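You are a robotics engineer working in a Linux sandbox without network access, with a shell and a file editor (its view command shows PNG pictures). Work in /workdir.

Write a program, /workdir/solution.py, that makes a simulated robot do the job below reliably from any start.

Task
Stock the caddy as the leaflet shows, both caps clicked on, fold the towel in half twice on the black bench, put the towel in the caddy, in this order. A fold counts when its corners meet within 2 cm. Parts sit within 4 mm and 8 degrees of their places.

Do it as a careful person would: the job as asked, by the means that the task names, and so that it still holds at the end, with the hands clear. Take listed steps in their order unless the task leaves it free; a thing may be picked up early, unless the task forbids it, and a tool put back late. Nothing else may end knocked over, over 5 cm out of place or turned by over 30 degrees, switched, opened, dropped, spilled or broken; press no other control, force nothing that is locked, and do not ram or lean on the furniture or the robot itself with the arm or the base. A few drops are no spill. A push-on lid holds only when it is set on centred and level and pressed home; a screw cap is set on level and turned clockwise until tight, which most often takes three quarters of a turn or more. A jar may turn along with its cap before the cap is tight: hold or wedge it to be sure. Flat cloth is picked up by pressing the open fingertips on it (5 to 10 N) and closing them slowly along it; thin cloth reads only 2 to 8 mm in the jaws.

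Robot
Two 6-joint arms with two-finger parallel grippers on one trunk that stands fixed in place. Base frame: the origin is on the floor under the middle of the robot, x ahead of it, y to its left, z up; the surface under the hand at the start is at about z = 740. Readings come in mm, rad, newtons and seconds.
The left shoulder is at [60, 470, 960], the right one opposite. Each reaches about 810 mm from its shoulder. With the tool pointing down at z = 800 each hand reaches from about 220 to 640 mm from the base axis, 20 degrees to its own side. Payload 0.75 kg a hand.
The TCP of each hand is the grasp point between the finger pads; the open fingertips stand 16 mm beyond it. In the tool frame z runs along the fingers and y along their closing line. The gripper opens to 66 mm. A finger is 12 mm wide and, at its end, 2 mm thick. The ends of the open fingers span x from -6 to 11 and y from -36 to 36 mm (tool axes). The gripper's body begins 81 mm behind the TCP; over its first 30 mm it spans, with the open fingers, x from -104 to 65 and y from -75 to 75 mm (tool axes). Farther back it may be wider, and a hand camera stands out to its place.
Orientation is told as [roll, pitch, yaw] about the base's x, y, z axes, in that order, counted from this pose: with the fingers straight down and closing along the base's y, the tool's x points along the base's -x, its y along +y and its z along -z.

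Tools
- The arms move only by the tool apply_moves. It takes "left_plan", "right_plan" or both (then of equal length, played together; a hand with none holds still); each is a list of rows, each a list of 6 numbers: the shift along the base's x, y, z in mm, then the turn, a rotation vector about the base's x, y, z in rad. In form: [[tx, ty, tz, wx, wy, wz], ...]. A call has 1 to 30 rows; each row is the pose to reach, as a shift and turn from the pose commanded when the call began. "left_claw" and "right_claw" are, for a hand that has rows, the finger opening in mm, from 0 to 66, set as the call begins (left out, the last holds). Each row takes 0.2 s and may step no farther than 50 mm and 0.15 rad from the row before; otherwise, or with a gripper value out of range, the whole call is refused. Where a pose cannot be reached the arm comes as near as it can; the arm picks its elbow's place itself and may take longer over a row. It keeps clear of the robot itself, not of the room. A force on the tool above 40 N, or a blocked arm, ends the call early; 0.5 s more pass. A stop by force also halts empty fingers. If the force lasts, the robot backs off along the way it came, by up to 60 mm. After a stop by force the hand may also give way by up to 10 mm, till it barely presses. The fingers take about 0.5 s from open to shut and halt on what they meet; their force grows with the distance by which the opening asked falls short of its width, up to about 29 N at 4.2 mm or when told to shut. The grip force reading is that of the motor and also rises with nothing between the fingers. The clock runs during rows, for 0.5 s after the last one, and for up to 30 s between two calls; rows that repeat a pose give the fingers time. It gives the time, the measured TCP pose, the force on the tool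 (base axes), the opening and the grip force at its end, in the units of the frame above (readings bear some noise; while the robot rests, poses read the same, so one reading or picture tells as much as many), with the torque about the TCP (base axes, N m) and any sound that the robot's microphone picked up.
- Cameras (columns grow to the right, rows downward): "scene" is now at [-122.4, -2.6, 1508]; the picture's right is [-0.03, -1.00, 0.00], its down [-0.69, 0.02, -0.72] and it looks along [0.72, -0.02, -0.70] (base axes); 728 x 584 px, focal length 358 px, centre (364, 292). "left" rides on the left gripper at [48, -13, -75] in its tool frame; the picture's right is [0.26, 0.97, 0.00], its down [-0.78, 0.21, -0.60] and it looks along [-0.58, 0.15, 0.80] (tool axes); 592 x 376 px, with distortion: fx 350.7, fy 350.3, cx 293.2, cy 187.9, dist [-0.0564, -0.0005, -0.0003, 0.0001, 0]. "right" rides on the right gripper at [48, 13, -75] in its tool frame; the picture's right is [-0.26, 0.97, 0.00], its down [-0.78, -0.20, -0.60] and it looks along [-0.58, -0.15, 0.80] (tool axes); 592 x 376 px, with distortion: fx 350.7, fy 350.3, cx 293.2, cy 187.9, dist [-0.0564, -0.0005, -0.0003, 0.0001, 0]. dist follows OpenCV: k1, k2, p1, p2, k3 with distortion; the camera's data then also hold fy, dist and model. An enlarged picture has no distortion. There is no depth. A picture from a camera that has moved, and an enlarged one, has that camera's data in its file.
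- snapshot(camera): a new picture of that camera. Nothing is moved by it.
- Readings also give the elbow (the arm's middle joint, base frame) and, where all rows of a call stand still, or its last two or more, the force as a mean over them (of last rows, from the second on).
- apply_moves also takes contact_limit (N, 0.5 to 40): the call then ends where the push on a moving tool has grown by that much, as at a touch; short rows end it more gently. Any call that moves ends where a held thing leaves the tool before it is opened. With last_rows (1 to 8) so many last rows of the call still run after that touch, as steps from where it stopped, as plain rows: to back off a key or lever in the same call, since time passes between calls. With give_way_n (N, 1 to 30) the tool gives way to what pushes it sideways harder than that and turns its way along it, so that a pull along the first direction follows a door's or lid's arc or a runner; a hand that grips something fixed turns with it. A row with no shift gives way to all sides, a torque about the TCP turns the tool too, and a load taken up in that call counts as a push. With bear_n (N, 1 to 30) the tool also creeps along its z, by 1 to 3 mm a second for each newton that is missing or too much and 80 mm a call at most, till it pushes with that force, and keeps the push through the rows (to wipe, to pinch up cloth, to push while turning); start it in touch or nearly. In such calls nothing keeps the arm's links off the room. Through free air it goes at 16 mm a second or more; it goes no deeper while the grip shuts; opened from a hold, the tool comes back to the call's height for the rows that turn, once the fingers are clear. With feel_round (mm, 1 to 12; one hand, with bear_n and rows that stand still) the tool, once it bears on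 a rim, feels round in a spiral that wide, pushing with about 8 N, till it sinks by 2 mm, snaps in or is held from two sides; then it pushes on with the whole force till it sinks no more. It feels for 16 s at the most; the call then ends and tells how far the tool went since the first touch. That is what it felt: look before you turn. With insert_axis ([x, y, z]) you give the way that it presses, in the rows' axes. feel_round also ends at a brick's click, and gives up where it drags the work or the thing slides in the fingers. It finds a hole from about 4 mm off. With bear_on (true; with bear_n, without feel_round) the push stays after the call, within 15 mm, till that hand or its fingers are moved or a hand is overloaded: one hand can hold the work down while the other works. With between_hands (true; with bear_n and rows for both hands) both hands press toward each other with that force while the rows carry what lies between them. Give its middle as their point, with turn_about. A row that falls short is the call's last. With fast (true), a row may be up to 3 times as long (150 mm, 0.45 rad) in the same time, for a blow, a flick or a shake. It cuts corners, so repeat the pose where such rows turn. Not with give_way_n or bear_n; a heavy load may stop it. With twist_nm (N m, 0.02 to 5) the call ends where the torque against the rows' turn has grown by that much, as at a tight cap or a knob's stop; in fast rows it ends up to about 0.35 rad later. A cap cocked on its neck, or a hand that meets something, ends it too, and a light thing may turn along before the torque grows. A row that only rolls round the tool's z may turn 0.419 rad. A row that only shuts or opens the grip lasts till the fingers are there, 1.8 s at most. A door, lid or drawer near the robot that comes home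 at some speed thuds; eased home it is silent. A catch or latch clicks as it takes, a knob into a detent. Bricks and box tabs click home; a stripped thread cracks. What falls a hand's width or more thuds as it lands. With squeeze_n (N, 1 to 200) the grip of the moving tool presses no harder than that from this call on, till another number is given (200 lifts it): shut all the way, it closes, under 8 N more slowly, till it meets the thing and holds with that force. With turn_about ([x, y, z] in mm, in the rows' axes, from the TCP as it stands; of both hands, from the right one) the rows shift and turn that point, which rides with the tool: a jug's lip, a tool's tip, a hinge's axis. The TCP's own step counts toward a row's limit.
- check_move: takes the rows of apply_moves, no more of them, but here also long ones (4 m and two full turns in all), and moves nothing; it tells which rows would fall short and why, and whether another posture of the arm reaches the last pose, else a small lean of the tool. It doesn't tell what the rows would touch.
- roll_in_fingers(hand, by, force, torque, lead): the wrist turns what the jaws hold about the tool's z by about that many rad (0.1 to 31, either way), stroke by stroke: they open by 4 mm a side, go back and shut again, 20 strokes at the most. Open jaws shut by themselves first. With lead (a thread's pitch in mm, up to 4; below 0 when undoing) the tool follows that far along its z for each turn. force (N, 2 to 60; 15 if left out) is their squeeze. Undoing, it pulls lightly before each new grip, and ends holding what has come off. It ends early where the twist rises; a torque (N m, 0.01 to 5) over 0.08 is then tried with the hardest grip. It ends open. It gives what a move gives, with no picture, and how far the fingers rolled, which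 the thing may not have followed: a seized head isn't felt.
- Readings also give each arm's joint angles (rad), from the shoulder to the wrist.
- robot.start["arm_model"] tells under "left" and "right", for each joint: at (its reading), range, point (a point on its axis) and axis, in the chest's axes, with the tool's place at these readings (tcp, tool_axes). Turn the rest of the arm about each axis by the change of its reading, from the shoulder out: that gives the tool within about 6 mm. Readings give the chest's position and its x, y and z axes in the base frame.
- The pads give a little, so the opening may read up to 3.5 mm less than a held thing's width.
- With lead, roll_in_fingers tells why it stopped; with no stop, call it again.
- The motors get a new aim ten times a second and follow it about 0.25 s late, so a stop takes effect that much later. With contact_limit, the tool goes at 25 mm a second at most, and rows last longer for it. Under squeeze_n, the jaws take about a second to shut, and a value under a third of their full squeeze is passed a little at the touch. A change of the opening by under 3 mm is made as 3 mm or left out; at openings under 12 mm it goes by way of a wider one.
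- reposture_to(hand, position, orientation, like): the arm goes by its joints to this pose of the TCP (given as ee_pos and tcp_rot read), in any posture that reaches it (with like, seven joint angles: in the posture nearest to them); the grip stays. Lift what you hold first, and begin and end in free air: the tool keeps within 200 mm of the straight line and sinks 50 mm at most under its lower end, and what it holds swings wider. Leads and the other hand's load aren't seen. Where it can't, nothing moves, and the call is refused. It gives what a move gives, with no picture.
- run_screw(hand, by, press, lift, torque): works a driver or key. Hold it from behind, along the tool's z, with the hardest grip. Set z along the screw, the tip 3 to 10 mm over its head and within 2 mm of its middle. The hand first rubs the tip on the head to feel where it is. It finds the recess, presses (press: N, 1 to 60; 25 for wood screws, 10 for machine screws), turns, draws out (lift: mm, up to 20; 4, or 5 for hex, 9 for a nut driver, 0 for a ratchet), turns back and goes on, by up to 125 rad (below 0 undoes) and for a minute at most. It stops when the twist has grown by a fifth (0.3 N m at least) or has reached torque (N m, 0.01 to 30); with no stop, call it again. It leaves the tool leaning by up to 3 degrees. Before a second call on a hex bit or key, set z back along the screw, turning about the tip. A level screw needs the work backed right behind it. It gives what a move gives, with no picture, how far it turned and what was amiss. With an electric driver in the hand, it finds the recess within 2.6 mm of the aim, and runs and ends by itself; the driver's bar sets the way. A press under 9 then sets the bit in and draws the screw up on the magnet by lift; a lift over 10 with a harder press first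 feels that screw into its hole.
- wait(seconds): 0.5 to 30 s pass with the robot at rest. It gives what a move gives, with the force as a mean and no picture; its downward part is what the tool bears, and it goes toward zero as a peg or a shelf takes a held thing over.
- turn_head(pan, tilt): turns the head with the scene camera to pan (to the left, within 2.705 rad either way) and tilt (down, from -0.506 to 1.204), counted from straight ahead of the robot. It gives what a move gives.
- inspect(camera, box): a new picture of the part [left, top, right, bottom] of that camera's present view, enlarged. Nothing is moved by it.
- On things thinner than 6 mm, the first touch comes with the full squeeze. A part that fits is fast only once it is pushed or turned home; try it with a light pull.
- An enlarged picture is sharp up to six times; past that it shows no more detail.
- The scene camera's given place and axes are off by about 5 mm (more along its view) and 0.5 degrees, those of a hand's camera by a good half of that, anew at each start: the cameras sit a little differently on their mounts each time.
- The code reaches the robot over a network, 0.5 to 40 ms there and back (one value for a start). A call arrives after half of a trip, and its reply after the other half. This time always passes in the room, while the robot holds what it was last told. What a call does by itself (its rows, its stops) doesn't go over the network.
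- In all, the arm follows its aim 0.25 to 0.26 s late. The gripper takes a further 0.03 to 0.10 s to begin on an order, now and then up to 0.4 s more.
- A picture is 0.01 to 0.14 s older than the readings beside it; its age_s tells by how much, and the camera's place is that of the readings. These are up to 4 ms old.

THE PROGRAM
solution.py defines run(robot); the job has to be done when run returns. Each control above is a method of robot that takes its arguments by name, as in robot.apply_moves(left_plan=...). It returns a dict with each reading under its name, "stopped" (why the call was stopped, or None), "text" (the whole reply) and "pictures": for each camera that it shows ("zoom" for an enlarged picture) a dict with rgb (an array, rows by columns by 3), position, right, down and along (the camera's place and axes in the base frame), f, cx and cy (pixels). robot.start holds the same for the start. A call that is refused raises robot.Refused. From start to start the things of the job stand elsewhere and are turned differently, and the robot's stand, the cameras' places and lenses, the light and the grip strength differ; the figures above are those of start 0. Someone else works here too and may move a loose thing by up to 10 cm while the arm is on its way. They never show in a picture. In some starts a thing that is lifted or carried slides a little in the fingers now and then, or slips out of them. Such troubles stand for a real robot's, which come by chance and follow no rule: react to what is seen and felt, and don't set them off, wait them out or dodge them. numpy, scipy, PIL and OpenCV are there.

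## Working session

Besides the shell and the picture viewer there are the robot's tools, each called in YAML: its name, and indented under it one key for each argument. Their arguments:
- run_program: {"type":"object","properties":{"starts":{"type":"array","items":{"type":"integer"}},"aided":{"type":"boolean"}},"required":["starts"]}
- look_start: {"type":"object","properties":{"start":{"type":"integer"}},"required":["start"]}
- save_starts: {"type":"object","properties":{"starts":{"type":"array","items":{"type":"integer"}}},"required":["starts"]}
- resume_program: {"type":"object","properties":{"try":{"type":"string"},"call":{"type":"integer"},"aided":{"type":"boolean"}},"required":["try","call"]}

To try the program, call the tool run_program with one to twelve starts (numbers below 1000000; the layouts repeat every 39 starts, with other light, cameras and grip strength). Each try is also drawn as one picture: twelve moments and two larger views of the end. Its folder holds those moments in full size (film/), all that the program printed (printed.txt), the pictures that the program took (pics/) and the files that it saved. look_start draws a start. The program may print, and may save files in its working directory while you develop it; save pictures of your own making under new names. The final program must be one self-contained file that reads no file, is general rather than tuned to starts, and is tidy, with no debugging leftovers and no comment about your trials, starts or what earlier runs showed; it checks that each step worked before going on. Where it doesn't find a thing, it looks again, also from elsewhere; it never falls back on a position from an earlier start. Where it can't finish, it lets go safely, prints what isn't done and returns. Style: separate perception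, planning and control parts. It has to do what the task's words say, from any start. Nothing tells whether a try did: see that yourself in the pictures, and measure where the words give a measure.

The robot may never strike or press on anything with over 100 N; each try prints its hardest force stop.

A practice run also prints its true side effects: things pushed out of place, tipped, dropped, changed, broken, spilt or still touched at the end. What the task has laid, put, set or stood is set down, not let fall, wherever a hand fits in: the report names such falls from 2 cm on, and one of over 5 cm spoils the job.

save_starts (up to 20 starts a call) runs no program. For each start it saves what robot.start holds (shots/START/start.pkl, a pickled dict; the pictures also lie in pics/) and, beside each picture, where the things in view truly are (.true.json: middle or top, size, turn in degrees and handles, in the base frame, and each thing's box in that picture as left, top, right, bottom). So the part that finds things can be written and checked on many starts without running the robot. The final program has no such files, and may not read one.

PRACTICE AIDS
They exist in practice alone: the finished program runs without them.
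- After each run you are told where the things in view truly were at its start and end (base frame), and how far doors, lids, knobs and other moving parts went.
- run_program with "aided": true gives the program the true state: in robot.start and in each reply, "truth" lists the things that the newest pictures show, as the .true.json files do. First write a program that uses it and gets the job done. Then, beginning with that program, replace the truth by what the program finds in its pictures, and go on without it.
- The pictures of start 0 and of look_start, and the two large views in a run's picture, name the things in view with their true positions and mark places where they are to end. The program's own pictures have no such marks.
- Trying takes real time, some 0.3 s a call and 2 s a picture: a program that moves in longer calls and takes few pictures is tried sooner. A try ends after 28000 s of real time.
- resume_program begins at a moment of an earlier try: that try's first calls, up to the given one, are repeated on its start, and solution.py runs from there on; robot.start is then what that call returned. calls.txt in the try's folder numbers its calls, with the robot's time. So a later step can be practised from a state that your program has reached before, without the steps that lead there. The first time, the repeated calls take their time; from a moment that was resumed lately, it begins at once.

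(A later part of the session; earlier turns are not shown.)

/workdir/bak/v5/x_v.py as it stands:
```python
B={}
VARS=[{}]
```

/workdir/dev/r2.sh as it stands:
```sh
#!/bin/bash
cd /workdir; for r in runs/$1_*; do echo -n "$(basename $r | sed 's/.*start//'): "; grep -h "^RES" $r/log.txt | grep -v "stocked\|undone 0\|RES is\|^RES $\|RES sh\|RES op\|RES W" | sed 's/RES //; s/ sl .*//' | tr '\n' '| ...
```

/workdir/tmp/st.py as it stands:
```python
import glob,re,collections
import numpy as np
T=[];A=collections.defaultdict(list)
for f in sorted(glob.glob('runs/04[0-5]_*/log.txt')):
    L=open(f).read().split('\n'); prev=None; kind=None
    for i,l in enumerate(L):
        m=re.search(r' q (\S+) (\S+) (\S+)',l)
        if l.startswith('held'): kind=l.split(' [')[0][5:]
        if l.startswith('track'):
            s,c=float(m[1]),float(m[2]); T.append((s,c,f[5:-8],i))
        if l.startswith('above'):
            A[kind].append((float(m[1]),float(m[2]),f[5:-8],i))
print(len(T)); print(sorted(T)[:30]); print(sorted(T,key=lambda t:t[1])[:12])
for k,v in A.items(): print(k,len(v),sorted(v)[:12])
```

run_program:
  starts: [39,40,41,43,48,49,54,57,58,66,68,76]
  aided: true

```text
start 39: the program ran to its end; ended at 220 s after 134 calls; force stops 0; side effects: none; picture: runs/099_start39/film.png
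truly, at the start (base frame, mm): round brush middle [511.0, 266.0, 768.0], turned -21.0 degrees; red tape roll middle [463.0, 371.0, 749.0], turned 154.0 degrees; blue tape roll middle [693.0, 206.0, 749.0], turned 159.0 degrees; waste bag roll middle [708.0, 277.0, 770.0], turned 23.0 degrees; peg cap middle [420.0, 268.0, 748.0], turned 67.0 degrees; peg cap middle [341.0, 217.0, 748.0], turned -77.0 degrees; towel middle [488.0, -34.0, 743.0], its own corners [[324.0, 166.0, 743.0], [346.0, -235.0, 743.0], [643.0, -228.0, 743.0], [621.0, 173.0, 743.0]], 100% lying open; black bench top [614.0, -30.0, 740.0], turned 0.0 degrees; caddy top [460.0, -375.0, 744.0], turned -90.0 degrees; caddy middle [498.0, -375.0, 790.0], turned -90.0 degrees
truly, at the end (base frame, mm): round brush middle [347.0, 510.0, 768.0], turned -22.0 degrees; red tape roll middle [406.0, 515.0, 749.0], turned 154.0 degrees; blue tape roll middle [693.0, 206.0, 749.0], turned 159.0 degrees; waste bag roll middle [708.0, 277.0, 770.0], turned 23.0 degrees; peg cap middle [465.0, 513.0, 748.0], turned 66.0 degrees; peg cap middle [523.0, 515.0, 748.0], turned -77.0 degrees; towel middle [459.0, -394.0, 759.0], its own corners [[383.0, -311.0, 767.0], [386.0, -308.0, 747.0], [384.0, -304.0, 753.0], [379.0, -305.0, 759.0]], 25% lying open; black bench top [614.0, -30.0, 740.0], turned 0.0 degrees; caddy top [460.0, -375.0, 744.0], turned -90.0 degrees; caddy middle [497.0, -375.0, 790.0], turned -90.0 degrees

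start 40: the program ran to its end; ended at 219 s after 142 calls; force stops 0; side effects: none; picture: runs/099_start40/film.png
truly, at the start (base frame, mm): round brush middle [244.0, 275.0, 768.0], turned 168.0 degrees; red tape roll middle [540.0, 407.0, 749.0], turned -113.0 degrees; blue tape roll middle [335.0, 242.0, 749.0], turned -109.0 degrees; waste bag roll middle [310.0, 405.0, 770.0], turned 28.0 degrees; peg cap middle [614.0, 235.0, 748.0], turned -56.0 degrees; peg cap middle [620.0, 350.0, 748.0], turned 21.0 degrees; towel middle [419.0, -24.0, 743.0], its own corners [[274.0, 190.0, 743.0], [261.0, -212.0, 743.0], [557.0, -231.0, 743.0], [571.0, 170.0, 743.0]], 100% lying open; black bench top [514.0, -30.0, 740.0], turned 0.0 degrees; caddy top [360.0, -375.0, 744.0], turned -90.0 degrees; caddy middle [398.0, -375.0, 790.0], turned -90.0 degrees
truly, at the end (base frame, mm): round brush middle [244.0, 275.0, 768.0], turned 168.0 degrees; red tape roll middle [412.0, 524.0, 749.0], turned -118.0 degrees; blue tape roll middle [467.0, 515.0, 749.0], turned -109.0 degrees; waste bag roll middle [340.0, 565.0, 770.0], turned 32.0 degrees; peg cap middle [614.0, 235.0, 748.0], turned -56.0 degrees; peg cap middle [620.0, 350.0, 748.0], turned 21.0 degrees; towel middle [382.0, 214.0, 752.0], its own corners [[293.0, 294.0, 747.0], [337.0, 308.0, 743.0], [334.0, 317.0, 748.0], [301.0, 318.0, 750.0]], 30% lying open; black bench top [514.0, -30.0, 740.0], turned 0.0 degrees; caddy top [360.0, -375.0, 744.0], turned -90.0 degrees; caddy middle [398.0, -375.0, 790.0], turned -90.0 degrees; leaflet middle [713.0, -358.0, 873.0], turned -93.0 degrees
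Setback: the fingers did not catch the towel cleanly
Setback: the fingers did not catch the towel cleanly

start 41: the program ran to its end; ended at 228 s after 139 calls; force stops 0; side effects: none; picture: runs/099_start41/film.png
truly, at the start (base frame, mm): round brush middle [382.0, 295.0, 768.0], turned -23.0 degrees; red tape roll middle [591.0, 273.0, 749.0], turned -155.0 degrees; blue tape roll middle [672.0, 181.0, 749.0], turned -140.0 degrees; waste bag roll middle [428.0, 358.0, 770.0], turned 84.0 degrees; peg cap middle [426.0, 180.0, 748.0], turned -177.0 degrees; peg cap middle [278.0, 208.0, 748.0], turned 72.0 degrees; towel middle [439.0, -71.0, 743.0], its own corners [[287.0, 138.0, 743.0], [288.0, -265.0, 743.0], [585.0, -274.0, 743.0], [584.0, 129.0, 743.0]], 100% lying open; black bench top [564.0, -80.0, 740.0], turned 0.0 degrees; caddy top [410.0, -425.0, 744.0], turned -90.0 degrees; caddy middle [448.0, -425.0, 790.0], turned -90.0 degrees
truly, at the end (base frame, mm): round brush middle [403.0, 516.0, 768.0], turned -23.0 degrees; red tape roll middle [591.0, 273.0, 749.0], turned -155.0 degrees; blue tape roll middle [672.0, 181.0, 749.0], turned -140.0 degrees; waste bag roll middle [347.0, 516.0, 770.0], turned 85.0 degrees; peg cap middle [467.0, 516.0, 748.0], turned -176.0 degrees; peg cap middle [521.0, 516.0, 748.0], turned 70.0 degrees; towel middle [402.0, -439.0, 759.0], its own corners [[326.0, -356.0, 765.0], [322.0, -365.0, 747.0], [319.0, -350.0, 749.0], [323.0, -351.0, 759.0]], 26% lying open; black bench top [564.0, -80.0, 740.0], turned 0.0 degrees; caddy top [410.0, -425.0, 744.0], turned -90.0 degrees; caddy middle [447.0, -425.0, 790.0], turned -90.0 degrees

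start 43: the program ran to its end; ended at 224 s after 143 calls; force stops 0; side effects: none; picture: runs/099_start43/film.png
truly, at the start (base frame, mm): round brush middle [471.0, 322.0, 768.0], turned 41.0 degrees; red tape roll middle [421.0, 470.0, 749.0], turned 153.0 degrees; blue tape roll middle [600.0, 222.0, 749.0], turned 6.0 degrees; waste bag roll middle [391.0, 329.0, 770.0], turned 56.0 degrees; peg cap middle [412.0, 219.0, 748.0], turned -165.0 degrees; peg cap middle [508.0, 414.0, 748.0], turned 60.0 degrees; towel middle [516.0, -36.0, 743.0], its own corners [[369.0, 176.0, 743.0], [360.0, -226.0, 743.0], [657.0, -242.0, 743.0], [665.0, 160.0, 743.0]], 100% lying open; black bench top [614.0, -30.0, 740.0], turned 0.0 degrees; caddy top [460.0, -375.0, 744.0], turned -90.0 degrees; caddy middle [498.0, -375.0, 790.0], turned -90.0 degrees
truly, at the end (base frame, mm): round brush middle [403.0, 517.0, 768.0], turned 41.0 degrees; red tape roll middle [421.0, 470.0, 749.0], turned 153.0 degrees; blue tape roll middle [600.0, 222.0, 749.0], turned 6.0 degrees; waste bag roll middle [343.0, 515.0, 770.0], turned 56.0 degrees; peg cap middle [462.0, 515.0, 748.0], turned -165.0 degrees; peg cap middle [526.0, 517.0, 748.0], turned 61.0 degrees; towel middle [444.0, -393.0, 759.0], its own corners [[374.0, -310.0, 765.0], [374.0, -303.0, 747.0], [375.0, -294.0, 752.0], [372.0, -299.0, 760.0]], 25% lying open; black bench top [614.0, -30.0, 740.0], turned 0.0 degrees; caddy top [460.0, -375.0, 744.0], turned -90.0 degrees; caddy middle [497.0, -375.0, 790.0], turned -90.0 degrees

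start 48: the program ran to its end; ended at 86 s after 61 calls; force stops 0; side effects: caddy towel is still touched; picture: runs/099_start48/film.png
truly, at the start (base frame, mm): round brush middle [609.0, 299.0, 768.0], turned 67.0 degrees; red tape roll middle [354.0, 438.0, 749.0], turned -143.0 degrees; blue tape roll middle [387.0, 243.0, 749.0], turned 163.0 degrees; waste bag roll middle [280.0, 439.0, 770.0], turned -11.0 degrees; peg cap middle [248.0, 339.0, 748.0], turned 49.0 degrees; peg cap middle [434.0, 389.0, 748.0], turned -149.0 degrees; towel middle [452.0, -9.0, 743.0], its own corners [[294.0, 196.0, 743.0], [305.0, -206.0, 743.0], [602.0, -208.0, 743.0], [591.0, 194.0, 743.0]], 100% lying open; black bench top [514.0, -30.0, 740.0], turned 0.0 degrees; caddy top [360.0, -375.0, 744.0], turned -90.0 degrees; caddy middle [398.0, -375.0, 790.0], turned -90.0 degrees; leaflet middle [714.0, -281.0, 873.0], turned -88.0 degrees
truly, at the end (base frame, mm): round brush middle [609.0, 299.0, 768.0], turned 67.0 degrees; red tape roll middle [354.0, 438.0, 749.0], turned -143.0 degrees; blue tape roll middle [343.0, 515.0, 749.0], turned 163.0 degrees; waste bag roll middle [280.0, 439.0, 770.0], turned -11.0 degrees; peg cap middle [248.0, 339.0, 748.0], turned 49.0 degrees; peg cap middle [405.0, 515.0, 748.0], turned -149.0 degrees; towel middle [370.0, -435.0, 845.0], its own corners [[307.0, -273.0, 772.0], [314.0, -453.0, 910.0], [294.0, -487.0, 905.0], [488.0, -371.0, 794.0]], 36% lying open; black bench top [514.0, -30.0, 740.0], turned 0.0 degrees; caddy top [360.0, -375.0, 744.0], turned -90.0 degrees; caddy middle [398.0, -375.0, 790.0], turned -90.0 degrees
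Setback: the fingers did not catch the towel cleanly
Setback: the towel's edge is not where it should be

start 49: the program ran to its end; ended at 240 s after 146 calls; force stops 0; side effects: none; picture: runs/099_start49/film.png
truly, at the start (base frame, mm): round brush middle [334.0, 305.0, 768.0], turned 169.0 degrees; red tape roll middle [563.0, 255.0, 749.0], turned -150.0 degrees; blue tape roll middle [454.0, 272.0, 749.0], turned -118.0 degrees; waste bag roll middle [415.0, 454.0, 770.0], turned 69.0 degrees; peg cap middle [431.0, 372.0, 748.0], turned -127.0 degrees; peg cap middle [471.0, 193.0, 748.0], turned -86.0 degrees; towel middle [421.0, -90.0, 743.0], its own corners [[274.0, 122.0, 743.0], [265.0, -280.0, 743.0], [562.0, -296.0, 743.0], [570.0, 106.0, 743.0]], 100% lying open; black bench top [564.0, -80.0, 740.0], turned 0.0 degrees; caddy top [410.0, -425.0, 744.0], turned -90.0 degrees
truly, at the end (base frame, mm): round brush middle [344.0, 512.0, 768.0], turned 169.0 degrees; red tape roll middle [406.0, 514.0, 749.0], turned -151.0 degrees; blue tape roll middle [464.0, 515.0, 749.0], turned -118.0 degrees; waste bag roll middle [412.0, 446.0, 770.0], turned 63.0 degrees; peg cap middle [526.0, 516.0, 748.0], turned -127.0 degrees; peg cap middle [583.0, 517.0, 748.0], turned -85.0 degrees; towel middle [408.0, -442.0, 759.0], its own corners [[336.0, -358.0, 765.0], [336.0, -354.0, 747.0], [336.0, -345.0, 752.0], [334.0, -352.0, 760.0]], 25% lying open; black bench top [564.0, -80.0, 740.0], turned 0.0 degrees; caddy top [410.0, -425.0, 744.0], turned -90.0 degrees; caddy middle [447.0, -425.0, 790.0], turned -90.0 degrees

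start 54: the program ran to its end; ended at 211 s after 134 calls; force stops 0; side effects: none; picture: runs/099_start54/film.png
truly, at the start (base frame, mm): round brush middle [697.0, 350.0, 768.0], turned -23.0 degrees; red tape roll middle [594.0, 323.0, 749.0], turned 7.0 degrees; blue tape roll middle [426.0, 238.0, 749.0], turned -90.0 degrees; waste bag roll middle [565.0, 233.0, 770.0], turned -97.0 degrees; peg cap middle [333.0, 224.0, 748.0], turned 162.0 degrees; peg cap middle [680.0, 186.0, 748.0], turned -170.0 degrees; towel middle [467.0, -38.0, 743.0], its own corners [[307.0, 166.0, 743.0], [321.0, -236.0, 743.0], [618.0, -236.0, 743.0], [604.0, 166.0, 743.0]], 100% lying open; black bench top [614.0, -30.0, 740.0], turned 0.0 degrees; caddy top [460.0, -375.0, 744.0], turned -90.0 degrees
truly, at the end (base frame, mm): round brush middle [697.0, 350.0, 768.0], turned -23.0 degrees; red tape roll middle [594.0, 323.0, 749.0], turned 7.0 degrees; blue tape roll middle [404.0, 514.0, 749.0], turned -89.0 degrees; waste bag roll middle [349.0, 512.0, 770.0], turned -93.0 degrees; peg cap middle [458.0, 515.0, 748.0], turned 156.0 degrees; peg cap middle [680.0, 186.0, 748.0], turned -170.0 degrees; towel middle [449.0, -398.0, 760.0], its own corners [[376.0, -313.0, 765.0], [378.0, -310.0, 747.0], [376.0, -307.0, 753.0], [373.0, -306.0, 759.0]], 24% lying open; black bench top [614.0, -30.0, 740.0], turned 0.0 degrees; caddy top [460.0, -375.0, 744.0], turned -90.0 degrees; caddy middle [497.0, -375.0, 790.0], turned -90.0 degrees

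start 57: the program ran to its end; ended at 206 s after 132 calls; force stops 0; side effects: none; picture: runs/099_start57/film.png
truly, at the start (base frame, mm): round brush middle [349.0, 470.0, 768.0], turned -139.0 degrees; red tape roll middle [593.0, 269.0, 749.0], turned 174.0 degrees; blue tape roll middle [245.0, 227.0, 749.0], turned 11.0 degrees; waste bag roll middle [318.0, 216.0, 770.0], turned 42.0 degrees; peg cap middle [566.0, 190.0, 748.0], turned -123.0 degrees; peg cap middle [321.0, 313.0, 748.0], turned -5.0 degrees; towel middle [389.0, -21.0, 743.0], its own corners [[237.0, 188.0, 743.0], [238.0, -215.0, 743.0], [535.0, -224.0, 743.0], [534.0, 179.0, 743.0]], 100% lying open; black bench top [514.0, -30.0, 740.0], turned 0.0 degrees; caddy top [360.0, -375.0, 744.0], turned -90.0 degrees; caddy middle [398.0, -375.0, 790.0], turned -90.0 degrees
truly, at the end (base frame, mm): round brush middle [349.0, 454.0, 768.0], turned -141.0 degrees; red tape roll middle [593.0, 269.0, 749.0], turned 174.0 degrees; blue tape roll middle [245.0, 227.0, 749.0], turned 11.0 degrees; waste bag roll middle [348.0, 518.0, 770.0], turned 41.0 degrees; peg cap middle [409.0, 519.0, 748.0], turned -126.0 degrees; peg cap middle [467.0, 517.0, 748.0], turned -5.0 degrees; towel middle [335.0, -387.0, 757.0], its own corners [[279.0, -296.0, 766.0], [263.0, -289.0, 747.0], [266.0, -283.0, 752.0], [278.0, -287.0, 759.0]], 27% lying open; black bench top [514.0, -30.0, 740.0], turned 0.0 degrees; caddy top [360.0, -375.0, 744.0], turned -90.0 degrees; caddy middle [397.0, -375.0, 790.0], turned -90.0 degrees; leaflet middle [721.0, -337.0, 873.0], turned -91.0 degrees

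start 58: the program ran to its end; ended at 222 s after 137 calls; force stops 0; side effects: none; picture: runs/099_start58/film.png
truly, at the start (base frame, mm): round brush middle [304.0, 379.0, 768.0], turned 1.0 degrees; red tape roll middle [377.0, 408.0, 749.0], turned 18.0 degrees; blue tape roll middle [523.0, 238.0, 749.0], turned 62.0 degrees; waste bag roll middle [711.0, 417.0, 770.0], turned 144.0 degrees; peg cap middle [576.0, 339.0, 748.0], turned -50.0 degrees; peg cap middle [504.0, 373.0, 748.0], turned -1.0 degrees; towel middle [476.0, -37.0, 743.0], its own corners [[339.0, 183.0, 743.0], [311.0, -219.0, 743.0], [606.0, -249.0, 743.0], [635.0, 151.0, 743.0]], 100% lying open; black bench top [564.0, -30.0, 740.0], turned 0.0 degrees; caddy top [410.0, -375.0, 744.0], turned -90.0 degrees; caddy middle [448.0, -375.0, 790.0], turned -90.0 degrees
truly, at the end (base frame, mm): round brush middle [343.0, 514.0, 768.0], turned 1.0 degrees; red tape roll middle [405.0, 514.0, 749.0], turned 18.0 degrees; blue tape roll middle [466.0, 514.0, 749.0], turned 60.0 degrees; waste bag roll middle [711.0, 417.0, 770.0], turned 144.0 degrees; peg cap middle [576.0, 339.0, 748.0], turned -50.0 degrees; peg cap middle [526.0, 514.0, 748.0], turned -1.0 degrees; towel middle [401.0, -391.0, 759.0], its own corners [[320.0, -315.0, 767.0], [325.0, -311.0, 747.0], [319.0, -301.0, 752.0], [316.0, -309.0, 760.0]], 26% lying open; black bench top [564.0, -30.0, 740.0], turned 0.0 degrees; caddy top [410.0, -375.0, 744.0], turned -90.0 degrees; caddy middle [447.0, -375.0, 790.0], turned -90.0 degrees

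start 66: the program ran to its end; ended at 211 s after 137 calls; force stops 1, the hardest at 40 N; side effects: none; picture: runs/099_start66/film.png
truly, at the start (base frame, mm): round brush middle [417.0, 453.0, 768.0], turned -120.0 degrees; red tape roll middle [681.0, 152.0, 749.0], turned -125.0 degrees; blue tape roll middle [342.0, 334.0, 749.0], turned 35.0 degrees; waste bag roll middle [481.0, 223.0, 770.0], turned -109.0 degrees; peg cap middle [618.0, 357.0, 748.0], turned 127.0 degrees; peg cap middle [593.0, 235.0, 748.0], turned -39.0 degrees; towel middle [470.0, -26.0, 743.0], its own corners [[329.0, 191.0, 743.0], [309.0, -211.0, 743.0], [605.0, -236.0, 743.0], [625.0, 166.0, 743.0]], 100% lying open; black bench top [614.0, -30.0, 740.0], turned 0.0 degrees; caddy top [460.0, -375.0, 744.0], turned -90.0 degrees
truly, at the end (base frame, mm): round brush middle [416.0, 439.0, 768.0], turned -118.0 degrees; red tape roll middle [681.0, 152.0, 749.0], turned -125.0 degrees; blue tape roll middle [458.0, 513.0, 749.0], turned 38.0 degrees; waste bag roll middle [345.0, 514.0, 770.0], turned -110.0 degrees; peg cap middle [618.0, 357.0, 748.0], turned 127.0 degrees; peg cap middle [593.0, 235.0, 748.0], turned -39.0 degrees; towel middle [444.0, -385.0, 758.0], its own corners [[368.0, -304.0, 766.0], [367.0, -299.0, 747.0], [364.0, -295.0, 752.0], [367.0, -298.0, 760.0]], 25% lying open; black bench top [614.0, -30.0, 740.0], turned 0.0 degrees; caddy top [460.0, -375.0, 744.0], turned -90.0 degrees; caddy middle [497.0, -375.0, 790.0], turned -90.0 degrees

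start 68: the program ran to its end; ended at 203 s after 128 calls; force stops 0; side effects: none; picture: runs/099_start68/film.png
truly, at the start (base frame, mm): round brush middle [705.0, 365.0, 768.0], turned -7.0 degrees; red tape roll middle [392.0, 317.0, 749.0], turned -15.0 degrees; blue tape roll middle [491.0, 342.0, 749.0], turned 130.0 degrees; waste bag roll middle [706.0, 205.0, 770.0], turned 45.0 degrees; peg cap middle [445.0, 459.0, 748.0], turned -48.0 degrees; peg cap middle [409.0, 246.0, 748.0], turned 16.0 degrees; towel middle [528.0, -31.0, 743.0], its own corners [[379.0, 180.0, 743.0], [374.0, -222.0, 743.0], [670.0, -236.0, 743.0], [676.0, 166.0, 743.0]], 100% lying open; black bench top [664.0, -30.0, 740.0], turned 0.0 degrees; caddy top [510.0, -375.0, 744.0], turned -90.0 degrees; caddy middle [548.0, -375.0, 790.0], turned -90.0 degrees
truly, at the end (base frame, mm): round brush middle [705.0, 365.0, 768.0], turned -7.0 degrees; red tape roll middle [347.0, 515.0, 749.0], turned -15.0 degrees; blue tape roll middle [408.0, 518.0, 749.0], turned 130.0 degrees; waste bag roll middle [706.0, 205.0, 770.0], turned 45.0 degrees; peg cap middle [445.0, 459.0, 748.0], turned -48.0 degrees; peg cap middle [465.0, 516.0, 748.0], turned 15.0 degrees; towel middle [512.0, -400.0, 761.0], its own corners [[439.0, -311.0, 766.0], [443.0, -312.0, 747.0], [442.0, -305.0, 752.0], [443.0, -308.0, 759.0]], 23% lying open; black bench top [664.0, -30.0, 740.0], turned 0.0 degrees; caddy top [510.0, -375.0, 744.0], turned -90.0 degrees; caddy middle [547.0, -375.0, 790.0], turned -90.0 degrees

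start 76: the program ran to its end; ended at 232 s after 142 calls; force stops 0; side effects: none; picture: runs/099_start76/film.png
truly, at the start (base frame, mm): round brush middle [358.0, 423.0, 768.0], turned 113.0 degrees; red tape roll middle [572.0, 416.0, 749.0], turned 31.0 degrees; blue tape roll middle [478.0, 237.0, 749.0], turned -101.0 degrees; waste bag roll middle [501.0, 487.0, 770.0], turned -97.0 degrees; peg cap middle [356.0, 302.0, 748.0], turned 112.0 degrees; peg cap middle [563.0, 286.0, 748.0], turned -41.0 degrees; towel middle [516.0, -44.0, 743.0], its own corners [[365.0, 166.0, 743.0], [363.0, -236.0, 743.0], [660.0, -247.0, 743.0], [662.0, 154.0, 743.0]], 100% lying open; black bench top [614.0, -30.0, 740.0], turned 0.0 degrees; caddy top [460.0, -375.0, 744.0], turned -90.0 degrees
truly, at the end (base frame, mm): round brush middle [345.0, 514.0, 768.0], turned 113.0 degrees; red tape roll middle [572.0, 416.0, 749.0], turned 31.0 degrees; blue tape roll middle [586.0, 517.0, 749.0], turned -110.0 degrees; waste bag roll middle [471.0, 479.0, 756.0], turned -58.0 degrees; peg cap middle [462.0, 518.0, 748.0], turned 112.0 degrees; peg cap middle [528.0, 513.0, 748.0], turned -27.0 degrees; towel middle [453.0, -391.0, 759.0], its own corners [[382.0, -311.0, 766.0], [375.0, -300.0, 747.0], [373.0, -302.0, 752.0], [377.0, -305.0, 759.0]], 25% lying open; black bench top [614.0, -30.0, 740.0], turned 0.0 degrees; caddy top [460.0, -375.0, 744.0], turned -90.0 degrees; caddy middle [497.0, -375.0, 790.0], turned -90.0 degrees
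```

```bash
cd /workdir && python3 dev/st.py 099; dev/r2.sh 099 | sed 's/{.*}|//' | cut -d'|' -f1 | tr '\n' ' '
```

```text
099_41    v0 17 17 15 2 [-14  -4   1 -13  -8 -13] W-2 [ 3  6 -3  1  0  2] 3-W [  7 -11   5  -3   7  -3] 9.0 [2.53, 1.01, -8.66]
099_58    v0 12 13 14 2 [  2   0   5 -10   7 -10] W-2 [ 4  3 -2  0  0  1] 3-W [-1  1  3  0  2  7] 13.1 [1.88, 1.18, -5.86]
099_49    v0 12 15 13 2 [ -2   1   1 -11   2  -9] W-2 [ 3  3 -2  0 -1  0] 3-W [-1  0  1  2  1  7] 10.1 [-1.16, -0.38, -7.36]
099_66    v0 13 14 10 2 [-7  2  1 -8 -3 -8] W-2 [ 5  3  0 -1  1  1] 3-W [1 0 2 5 2 6] 9.4 [0.52, -1.22, -10.86]
099_39    v0 15 18 8 2 [  3   5   2 -10   5  -7] W-2 [ 5  2 -3  1  0  0] 3-W [-5 -4  3  5  2  4] 9.9 [0.86, -0.05, -9.66]
099_68    v0 15 17 7 2 [-1  6  0 -9 -5 -4] W-2 [ 3  1 -1 -1  1  1] 3-W [ 2 -8  2  3  4 -1] 10.3 [0.2, 0.48, -6.36]
099_43    v0 17 20 16 2 [ -4   5   2 -11   2 -10] W-2 [ 8  3 -3  0 -2  0] 3-W [-4 -1  0  2  2  6] 8.8 [0.7, 0.69, -9.36]
099_54    v0 14 17 8 2 [ 2  6  2 -8  5 -6] W-2 [ 6  2 -1  0  1 -1] 3-W [-6 -5  1  5 -1  3] 9.6 [-0.39, 0.43, -9.66]
099_76    v0 18 20 13 2 [ -6   5   3 -11  -2  -7] W-2 [ 5  4 -3  0  0  2] 3-W [-6  2  2 13  0 10] 13.8 [-0.59, -0.36, -7.76]
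099_57    v0 24 23 18 2 [-19   6  -2 -11 -17  -8] W-2 [ 5  5 -1  2  1  4] 3-W [-2 -4  0  3  1  2] 8.6 [0.37, -0.82, -12.76]
39: F1 [5,-12] [1,-10] 40: F1 [12,-20] [4,-8] 41: F1 [10,-15] [0,-14] 43: F1 [8,-11] [2,-11] 48: FAIL 56 the fingers did not catch the towel cleanly 49: F1 [4,-12] [2,-11] 54: F1 [5,-12] [2,-9] 57: F1 [4,-11] [-2,-10] 58: F1 [5,-11] [4,-10] 66: F1 [5,-12] [1,-9] 68: F1 [-2,-11] [0,-10] 76: F1 [5,-10] [2,-12] 
```

```bash
cd /workdir && cat src/x_v.py && cat fin.sh mk3.sh && wc -l src/*.py && cat src/r_cloth.py
```

```text
B={}
VARS=[dict(G=dict(END_SHORT=12.5,END_AHEAD=0.5))]
#!/bin/bash
# clean build: no dev module, no dev lines
cd /workdir; python3 - <<'P'
import re
out=[]
for n in "a_geom b_view c_fit d_hand e_things f_eyes k_kin m_plan p_ctl q_parts r_cloth s_job".split():
    t=''.join(l for l in open(f'src/{n}.py') if not l.rstrip().endswith('# dev'))
    out.append(t.strip('\n'))
t='\n\n\n'.join(out)+'\n'
t=re.sub(r'\n{4,}','\n\n\n',t)
assert 'dev_' not in t and 'P[' not in t, [l for l in t.split('\n') if 'dev_' in l or 'P[' in l]
open('solution.py','w').write(t)
P
python3 -m py_compile solution.py; python3 -m pyflakes solution.py 2>/dev/null | head; wc -l solution.py; date
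#!/bin/bash
cd /workdir; ./mk2.sh a_geom b_view c_fit d_hand e_things f_eyes dev k_kin m_plan p_ctl q_parts "$@"; python3 -m pyflakes solution.py 2>/dev/null | head
    77 src/a_geom.py
    60 src/b_view.py
   194 src/c_fit.py
    44 src/d_hand.py
    94 src/dev.py
   329 src/e_things.py
    74 src/f_eyes.py
    91 src/k_kin.py
   192 src/m_plan.py
    93 src/old_e_things.py
   168 src/old_p_ctl.py
   277 src/old_r_cloth_P.py
   193 src/p_ctl.py
   637 src/q_parts.py
   299 src/r_cloth.py
    73 src/s_job.py
     7 src/x_a.py
    31 src/x_b.py
    73 src/x_c.py
    37 src/x_cap.py
    74 src/x_d.py
    21 src/x_dir.py
    48 src/x_e.py
    29 src/x_f1.py
    44 src/x_fold1.py
    15 src/x_g.py
    10 src/x_h.py
    11 src/x_i.py
     6 src/x_j.py
    25 src/x_k.py
    57 src/x_lib.py
    18 src/x_m.py
    78 src/x_mid.py
     7 src/x_n.py
    21 src/x_p.py
    35 src/x_pinch.py
    49 src/x_pk.py
    13 src/x_q.py
    14 src/x_r.py
    16 src/x_s.py
    31 src/x_scoop.py
    34 src/x_t.py
     7 src/x_u.py
     2 src/x_v.py
     5 src/x_w.py
  3713 total
TOWEL_SIZES = [(410, 305), (410, 148), (210, 160)]
FIRST_CREASE = vec(370, 150, BENCH + 7)
RIDGE_INSET, END_INSET, STACK_ASIDE = 16.0, 67.0, -13.0
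END_AHEAD, END_SHORT = 1.5, 7.5
RIDGE_AHEAD = {"left": 1.5, "right": -2.5}

# How the hanging towel is laid down: the fingertips' way to go and their height, and the fingers' tilt.
LAYING = [(230, 147), (197, 135), (165, 122), (133, 108)]
LAYING += [(155 * share, 145 * share ** 1.25) for share in np.linspace(0.72, 0, 9)]
LAYING_TILTS = np.interp([way for way, _ in LAYING], [0, 77, 155], [0.7, 0.85, 0.75])

# How the folded towel is drawn into the tray, stroke by stroke: the fingertips' way past its middle, their height
# and their tilt. The pull shifts the top layer, so the end is lifted once more and laid down slack.
STOWING = [[(-170, 118, 0.49)], [(-80, 118, 0.84), (10, 118, 0.84)], [(58, 55, 0.79), (70, 30, 0.52)],
           [(0, 110, 0.84)], [(36, 70, 0.84), (50, 30, 0.52)]]


class Pinch:
    """A way to take up cloth: the opening, the push, the fingers' tilt toward the cloth, how far in from
    the edge the inner finger stands, and how far the hand goes inward as it shuts. Shut, the fingers hold
    no more than shut_most unless the cloth has bunched; lifted, they hold between least and most."""

    def __init__(self, opening, force, tilt, reach, sweep, shut_most, least, most):
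        self.opening, self.force, self.tilt, self.reach, self.sweep = opening, force, tilt, reach, sweep
        self.shut_most, self.least, self.most = shut_most, least, most


RIDGE_PINCH = Pinch(54, 3.0, 0.0, 0, 0, 9.5, 1.5, 7.5)
END_PINCH = Pinch(60, 12, 0.105, 46, 0, 30, 5.5, 8.5)
STACK_PINCH = Pinch(66, 12, 0.26, 48, 28, 30, 7.5, 30)
SCANT_PINCH = 3.3
P = {}  # dev


class Folder:
    """Folds the towel and lays it in the tray."""

    def __init__(self, rig, eyes, hands, stocker):
        self.rig, self.eyes, self.hands, self.stocker = rig, eyes, hands, stocker
        self.known = self.turned = self.stowed = False
        self.folds = self.misses = self.bunches = self.smoothings = 0
        self.holding = []

    # ---- looking

    def see(self):
        """The towel, as the scene camera sees it from close; its area tells how often it is folded."""
        self.hands.park(*self.rig.arms.values())
        rough = Towel(self.stocker.bench_view())
        folds = int(np.clip(np.round(np.log2(TOWEL_LENGTH * TOWEL_WIDTH / rough.area)), 0, 2))
        view = self.eyes.scene(rough.outline.min(0) - [45, 45, 30], rough.outline.max(0) + [45, 45, 30])
        towel = Towel(view, 2 ** folds)
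        dev_towel(towel)  # dev
        return towel, folds

    def edge_by_hand(self, arm, edge, outward, layers):
        """A point of the towel's edge that the arm expects here, as its camera finds it."""
        found = Towel(self.eyes.hand(arm), layers).edge(edge, outward, span=24)
        dev_log("edge", arm.side, found, "d", (found - edge) @ outward)  # dev
        return found

    def corrections(self, edges, layers):
        """Hover over edges, each a point, its outward direction and the hand's yaw; tells how far off they are."""
        self.hover({arm: (point + 2 * UP, arm.chain.reaching(point + 40 * UP, yaw))
                    for arm, (point, _, yaw) in edges.items()}, 40)
        return {arm: (self.edge_by_hand(arm, point, outward, layers) - point) * [1, 1, 0]
                for arm, (point, outward, _) in edges.items()}

    # ---- handling cloth; a spot is a place for the fingertips and the tool's axes there

    def guide(self, paths, speed):
        """Lead the fingertips through spots."""
        self.rig.travel({arm: [(tips - fingertip(axes), axes) for tips, axes in path]
                         for arm, path in paths.items()}, speed)

    def hover(self, spots, opening):
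        """Bring the open fingertips to rest just over spots on the towel."""
        targets = {arm: (tips + 13 * UP - fingertip(axes), axes) for arm, (tips, axes) in spots.items()}
        paths = {}
        for arm, (position, axes) in targets.items():
            here, now = arm.pose()
            paths[arm] = [(here + max(0.0, position[2] + 25 - here[2]) * UP, now),
                          (position + np.clip(here[2] - position[2], 25, 60) * UP, axes), (position, axes)]
        self.rig.travel(paths, **{f"{arm.side}_claw": float(opening) for arm in spots})
        self.rig.settle(targets, 2.0, 2)

    def pinch(self, spots, way, inward=np.zeros(3)):
        """Press the fingertips on spots and shut them slowly; tells how far off the spots they came down."""
        rig, arms = self.rig, list(spots)
        pressing = {"bear_n": way.force + 3 * min(self.misses, 2), "insert_axis": DOWN}
        rig.settle({arm: (tips + 10 * UP - fingertip(axes), axes) for arm, (tips, axes) in spots.items()}, 1.5, 3)
        self.guide({arm: [spot] for arm, spot in spots.items()}, 60)
        rig.stay(arms, 5, **pressing)
        strays = {arm: arm.pose()[0] + fingertip(axes) - tips for arm, (tips, axes) in spots.items()}
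        dev_log("pressed", *strays.values())  # dev
        sweep = np.linspace(0, way.sweep, 9)[1:]
        rig.send({arm: [(arm.aim[0] + far * inward, arm.aim[1]) for far in sweep] for arm in arms},
                 squeeze_n=6, **pressing, **{f"{arm.side}_claw": 0.0 for arm in arms})
        self.holding = list(arms)
        rig.claw(arms, 0, 2, squeeze_n=200, **pressing)
        self.holding.sort(key=lambda arm: -arm.opening)
        bunched = self.holding[0].opening > way.shut_most
        grips = {arm: arm.pose()[0] + fingertip(axes) for arm, (_, axes) in spots.items()}
        self.guide({arm: [(grips[arm] + 25 * UP + 8 * inward, axes)] for arm, (_, axes) in spots.items()}, 60)
        dev_log("RES op", *[arm.opening for arm in arms])  # dev
        self.holding.sort(key=lambda arm: arm.opening > SCANT_PINCH)
        missed = min(arm.opening for arm in arms) < way.least
        bunched = bunched or max(arm.opening for arm in arms) > way.most
        if missed or bunched and self.bunches < 2:
            self.misses, self.bunches = self.misses + missed, self.bunches + bunched
            self.guide({arm: [(grips[arm] + 3 * UP, axes)] for arm, (_, axes) in spots.items()}, 60)
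            self.release(way.opening)
            raise Failure("the fingers did not catch the towel cleanly")
        self.misses = self.bunches = 0
        for arm in arms:
            rig.anchor(arm)
        return strays

    def take_edge(self, arm, edge, outward, layers, way):
        """Pinch up all layers at a point of the edge, one finger on the bench; tells how far off it came down."""
        yaw = heading(outward) + np.pi / 2
        yaw += np.pi * (np.cos(yaw - arm.chain.outward(edge)) < 0)
        tilt = turn(way.tilt * np.cross(UP, outward))

        def spot(edge):
            tips = at_height(edge - outward * (way.reach - way.opening / 2 * np.cos(way.tilt)),
                             BENCH + max(way.opening / 2 * np.sin(way.tilt), 4.5 * layers))
            return tips, arm.chain.leaning(tips, yaw, tilt)

        self.hover({arm: spot(edge)}, way.opening)
        return self.pinch({arm: spot(self.edge_by_hand(arm, edge, outward, layers))}, way, -outward)[arm]

    def release(self, opening, stroke=np.zeros(3)):
        """Open the fingers and stroke the pinched cloth flat with the inner one as they leave.

        Of two hands, the one with a scant pinch, or else the fuller one, goes first, past the towel's edge:
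        the other keeps the towel from coming along if it has caught on a fingertip.
        """
        arms = list(self.holding)
        for arm in arms:
            self.rig.claw([arm], opening, 2)
            self.holding.remove(arm)
            position, axes = arm.pose()
            aside = 50 * axes[:, 0] * [1, 1, 0] * (len(arms) > 1)
            off = stroke + 12 * unit(stroke) + 25 * UP
            self.rig.travel({arm: [(position + step, axes) for step in (stroke, off + aside)]}, 110)
            self.rig.travel({arm: [(arm.pose()[0] + 35 * UP, arm.pose()[1])]}, 110, **{f"{arm.side}_claw": 60.0})
        self.hands.park(*arms)

    def drop(self, arm):
        """Let go of the cloth, if the hand has it, from low down."""
        if arm in self.holding:
            self.holding.remove(arm)
            position = arm.pose()[0]
            self.rig.move(arm, at_height(position, min(position[2], BENCH + 60)), speed=80)
            self.rig.claw([arm], 44, 2)

    def rub(self, spots, shift, angle=0.0):
        """Press the open fingertips on spots of the towel, and slide or turn it under them."""
        pressing = {"bear_n": 6, "insert_axis": DOWN}
        self.hover(spots, 60)
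        self.guide({arm: [spot] for arm, spot in spots.items()}, 60)
        self.rig.stay(list(spots), 5, **pressing)
        shares = np.linspace(0, 0.5, 17 if angle else 6)[1:]
        for _ in range(2):
            self.rig.send({arm: [(arm.aim[0] + share * shift, turn(share * angle * UP) @ arm.aim[1])
                                 for share in shares] for arm in spots}, **pressing)
        self.rig.follow({arm: [(arm.pose()[0] + 40 * UP, arm.pose()[1])] for arm in spots})
        self.hands.park(*spots)

    # ---- the steps

    def smooth(self, towel):
        """Draw a pleat out of the open towel, by one half of it."""
        lengthwise, across = towel.shortfall()
        if lengthwise > across:
            way, size, asides = towel.left, towel.length, {self.rig.left: 0}
        else:
            way, size = towel.ahead * (1 if towel.middle[0] < 440 else -1), towel.width
            asides = {arm: 135 * SIDES[arm.side] for arm in self.rig.arms.values()}
        shift, spots = min(max(lengthwise, across) + 22, 120) * way, {}
        for arm, aside in asides.items():
            tips = at_height(arm.offset(towel.middle + (size / 2 - 45) * way + aside * towel.left), towel.top)
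            choices = [arm.chain.leaning(at, 0.0) for at in (tips, tips + shift)]
            spots[arm] = tips, max(choices, key=lambda axes: axes[2, 2])
        self.rub(spots, shift)

    def find_middle_line(self, towel):
        """The spots at both ends of the open towel's middle line, found by each hand's camera; and the ways inward."""
        handy = 1 if towel.middle[0] < 413 else -1
        edges, inward, hems, spots = {}, {}, {}, {}
        for arm in self.rig.arms.values():
            side = SIDES[arm.side]
            middle, ahead = towel.midway(towel.corner(-1, side), towel.corner(1, side))
            edges[arm], inward[arm] = middle + RIDGE_AHEAD[arm.side] * ahead, side * np.cross(ahead, UP)
            hems[arm] = towel.edge(towel.corner(handy, side) + 30 * inward[arm], handy * ahead), handy * ahead
        shifts = self.corrections({arm: (arm.offset(hem), way, heading(inward[arm]))
                                   for arm, (hem, way) in hems.items()}, 1)
        dev_log("RES sh", *[round(s[0], 1) for s in shifts.values()])  # dev
        for arm, (hem, _) in hems.items():
            edges[arm] = towel.edge(edges[arm], -inward[arm]) + arm.offset(hem) - hem + shifts[arm]
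            tips = at_height(edges[arm] + RIDGE_INSET * inward[arm], towel.top + 1)
            spots[arm] = tips, arm.chain.leaning(tips, heading(inward[arm]))
        self.hover(spots, RIDGE_PINCH.opening)
        for arm, (tips, axes) in spots.items():
            found = self.edge_by_hand(arm, edges[arm], -inward[arm], 1)
            spots[arm] = tips + (found - edges[arm]) * [1, 1, 0], axes
        return spots, inward

    def fold_lengthwise(self, towel):
        """Lift the towel by its middle line with both hands, and lay it down doubled."""
        front = min(towel.corner(-1, 1)[0], towel.corner(-1, -1)[0], self.stocker.caddy([-TRAY_HALF[0], 0, 0])[0] - 8)
        crease = np.maximum(FIRST_CREASE, [front + 20, 0, 0])
        spots, inward = self.find_middle_line(towel)
        self.pinch(spots, RIDGE_PINCH)
        paths = {}
        for arm, (tips, _) in spots.items():
            side, high = SIDES[arm.side], at_height(tips, BENCH + 160)
            end = at_height(arm.offset(crease + [0, side * (TOWEL_LENGTH / 2 - RIDGE_INSET - 1), 0]), crease[2])
            paths[arm] = [(high, arm.chain.leaning(high, heading(inward[arm])))]
            for (way, height), tilt in zip(LAYING, LAYING_TILTS):
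                tips = end + [way, 0, height]
                paths[arm].append((tips, arm.chain.leaning(tips, -side * np.pi / 2, turn([0, -tilt, 0]))))
        self.guide({arm: path[:2] for arm, path in paths.items()}, 120)
        self.guide({arm: path[2:] for arm, path in paths.items()}, 80)
        self.release(24, vec(-22, 0, 0))

    def fold_across(self, strip):
        """Carry the strip's left end over onto its right end."""
        arm, way = self.rig.left, END_PINCH
        hems = [strip.edge(strip.corner(1, side) - 35 * side * strip.left, strip.ahead) for side in (1, -1)]
        left = unit(hems[0] - hems[1])
        ahead = np.cross(left, UP)
        moving, lying = (strip.edge(hem + 35 * side * left - END_INSET * ahead, side * left)
                         for hem, side in zip(hems, (1, -1)))
        goal = arm.offset(lying)
        goal = goal + self.corrections({arm: (goal, -left, heading(ahead))}, 2)[arm]
        stray = self.take_edge(arm, arm.offset(moving), left, 2, way)
        rest = Towel(self.eyes.around(lying, 130, 10), 2)
        drawn = rest.edge(lying, -left, 20) - lying
        hem = hems[1] + drawn
        goal = goal + 1.45 * drawn + rest.edge(hem, ahead) - hem + (stray @ ahead + END_AHEAD) * ahead
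        position, axes = arm.pose()
        start, end = position + fingertip(axes), at_height(goal + (way.reach + END_SHORT) * left, BENCH + 30)
        landing = arm.chain.reaching(at_height(end - 30 * left, BENCH + 60), heading(ahead))
        swing, shares = turn_of(landing @ axes.T), np.linspace(0.05, 1, 20)
        heights = np.interp(shares, [0, 0.15, 0.6, 1], [start[2], BENCH + 65, BENCH + 65, BENCH + 52])
        path = [(at_height(start + share * (end - start), height), turn(share * swing) @ axes)
                for share, height in zip(shares, heights)]
        self.guide({arm: path}, 100)
        self.rig.settle({arm: (path[-1][0] - fingertip(landing), landing)}, 1.5, 2)
        self.guide({arm: [(end, landing)]}, 60)
        self.release(44, -30 * left)

    def swivel(self, stack):
        """Press on the folded towel and turn it round where it lies, its closed end toward the caddy."""
        arm = self.rig.left
        tips = at_height(arm.offset(stack.middle), stack.top)
        self.rub({arm: (tips, tool_axes(arm.chain.outward(tips) - np.pi / 2))}, np.zeros(3), np.pi)

    def stow(self, stack):
        """Take the folded towel by its closed end and draw it over the rim into the tray."""
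        arm, tray = self.stocker.arm, self.stocker.caddy_by_arm()
        outward, drawn = -stack.left, -tray.axes[:, 1]
        edge = stack.edge((stack.corner(1, -1) + stack.corner(-1, -1)) / 2 + STACK_ASIDE * stack.ahead, outward)
        self.take_edge(arm, arm.offset(edge), outward, 4, STACK_PINCH)
        position, axes = arm.pose()
        square = tool_axes(heading(tray.axes[:, 0]))
        strokes = [[(at_height(tray([STACK_ASIDE, 0, 0]) + far * drawn, BENCH + height),
                     turn(tilt * np.cross(drawn, UP)) @ square) for far, height, tilt in stroke] for stroke in STOWING]
        raised = at_height(position + fingertip(axes) + 40 * outward, BENCH + 45), axes
        self.guide({arm: [raised] + strokes[0]}, 110)
        for stroke in strokes[1:]:
            self.guide({arm: stroke}, 80)
        self.release(40)

    def advance(self):
        """One step toward the folded towel in the tray, and a look at what came of it."""
        self.stocker.track_caddy()
        towel, folds = self.see()
        if folds == 0 and max(towel.shortfall()) > 16 and self.smoothings < 3:
            self.smoothings += 1
            self.smooth(towel)
        elif folds == 0:
            self.fold_lengthwise(towel)
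        elif folds == 1:
            self.fold_across(towel)
        elif not self.turned:
            self.swivel(towel)
            self.turned = True
        else:
            self.stow(towel)
        towel, folds = self.see()
        if folds == 2 and self.turned and not self.stowed and towel.middle[1] > -200: dev_rep("W", self.rig, True)  # dev
        self.stowed = folds == 2 and np.abs(self.stocker.caddy.inverse()(towel.middle)[:2]).max() < 50
        dev_log("RES is", round(towel.length), round(towel.width))  # dev
        if not self.stowed and not np.allclose([towel.length, towel.width], TOWEL_SIZES[folds], atol=35):
            raise Failure(f"the towel measures {towel.length:.0f} by {towel.width:.0f} mm")
        self.folds = folds
```

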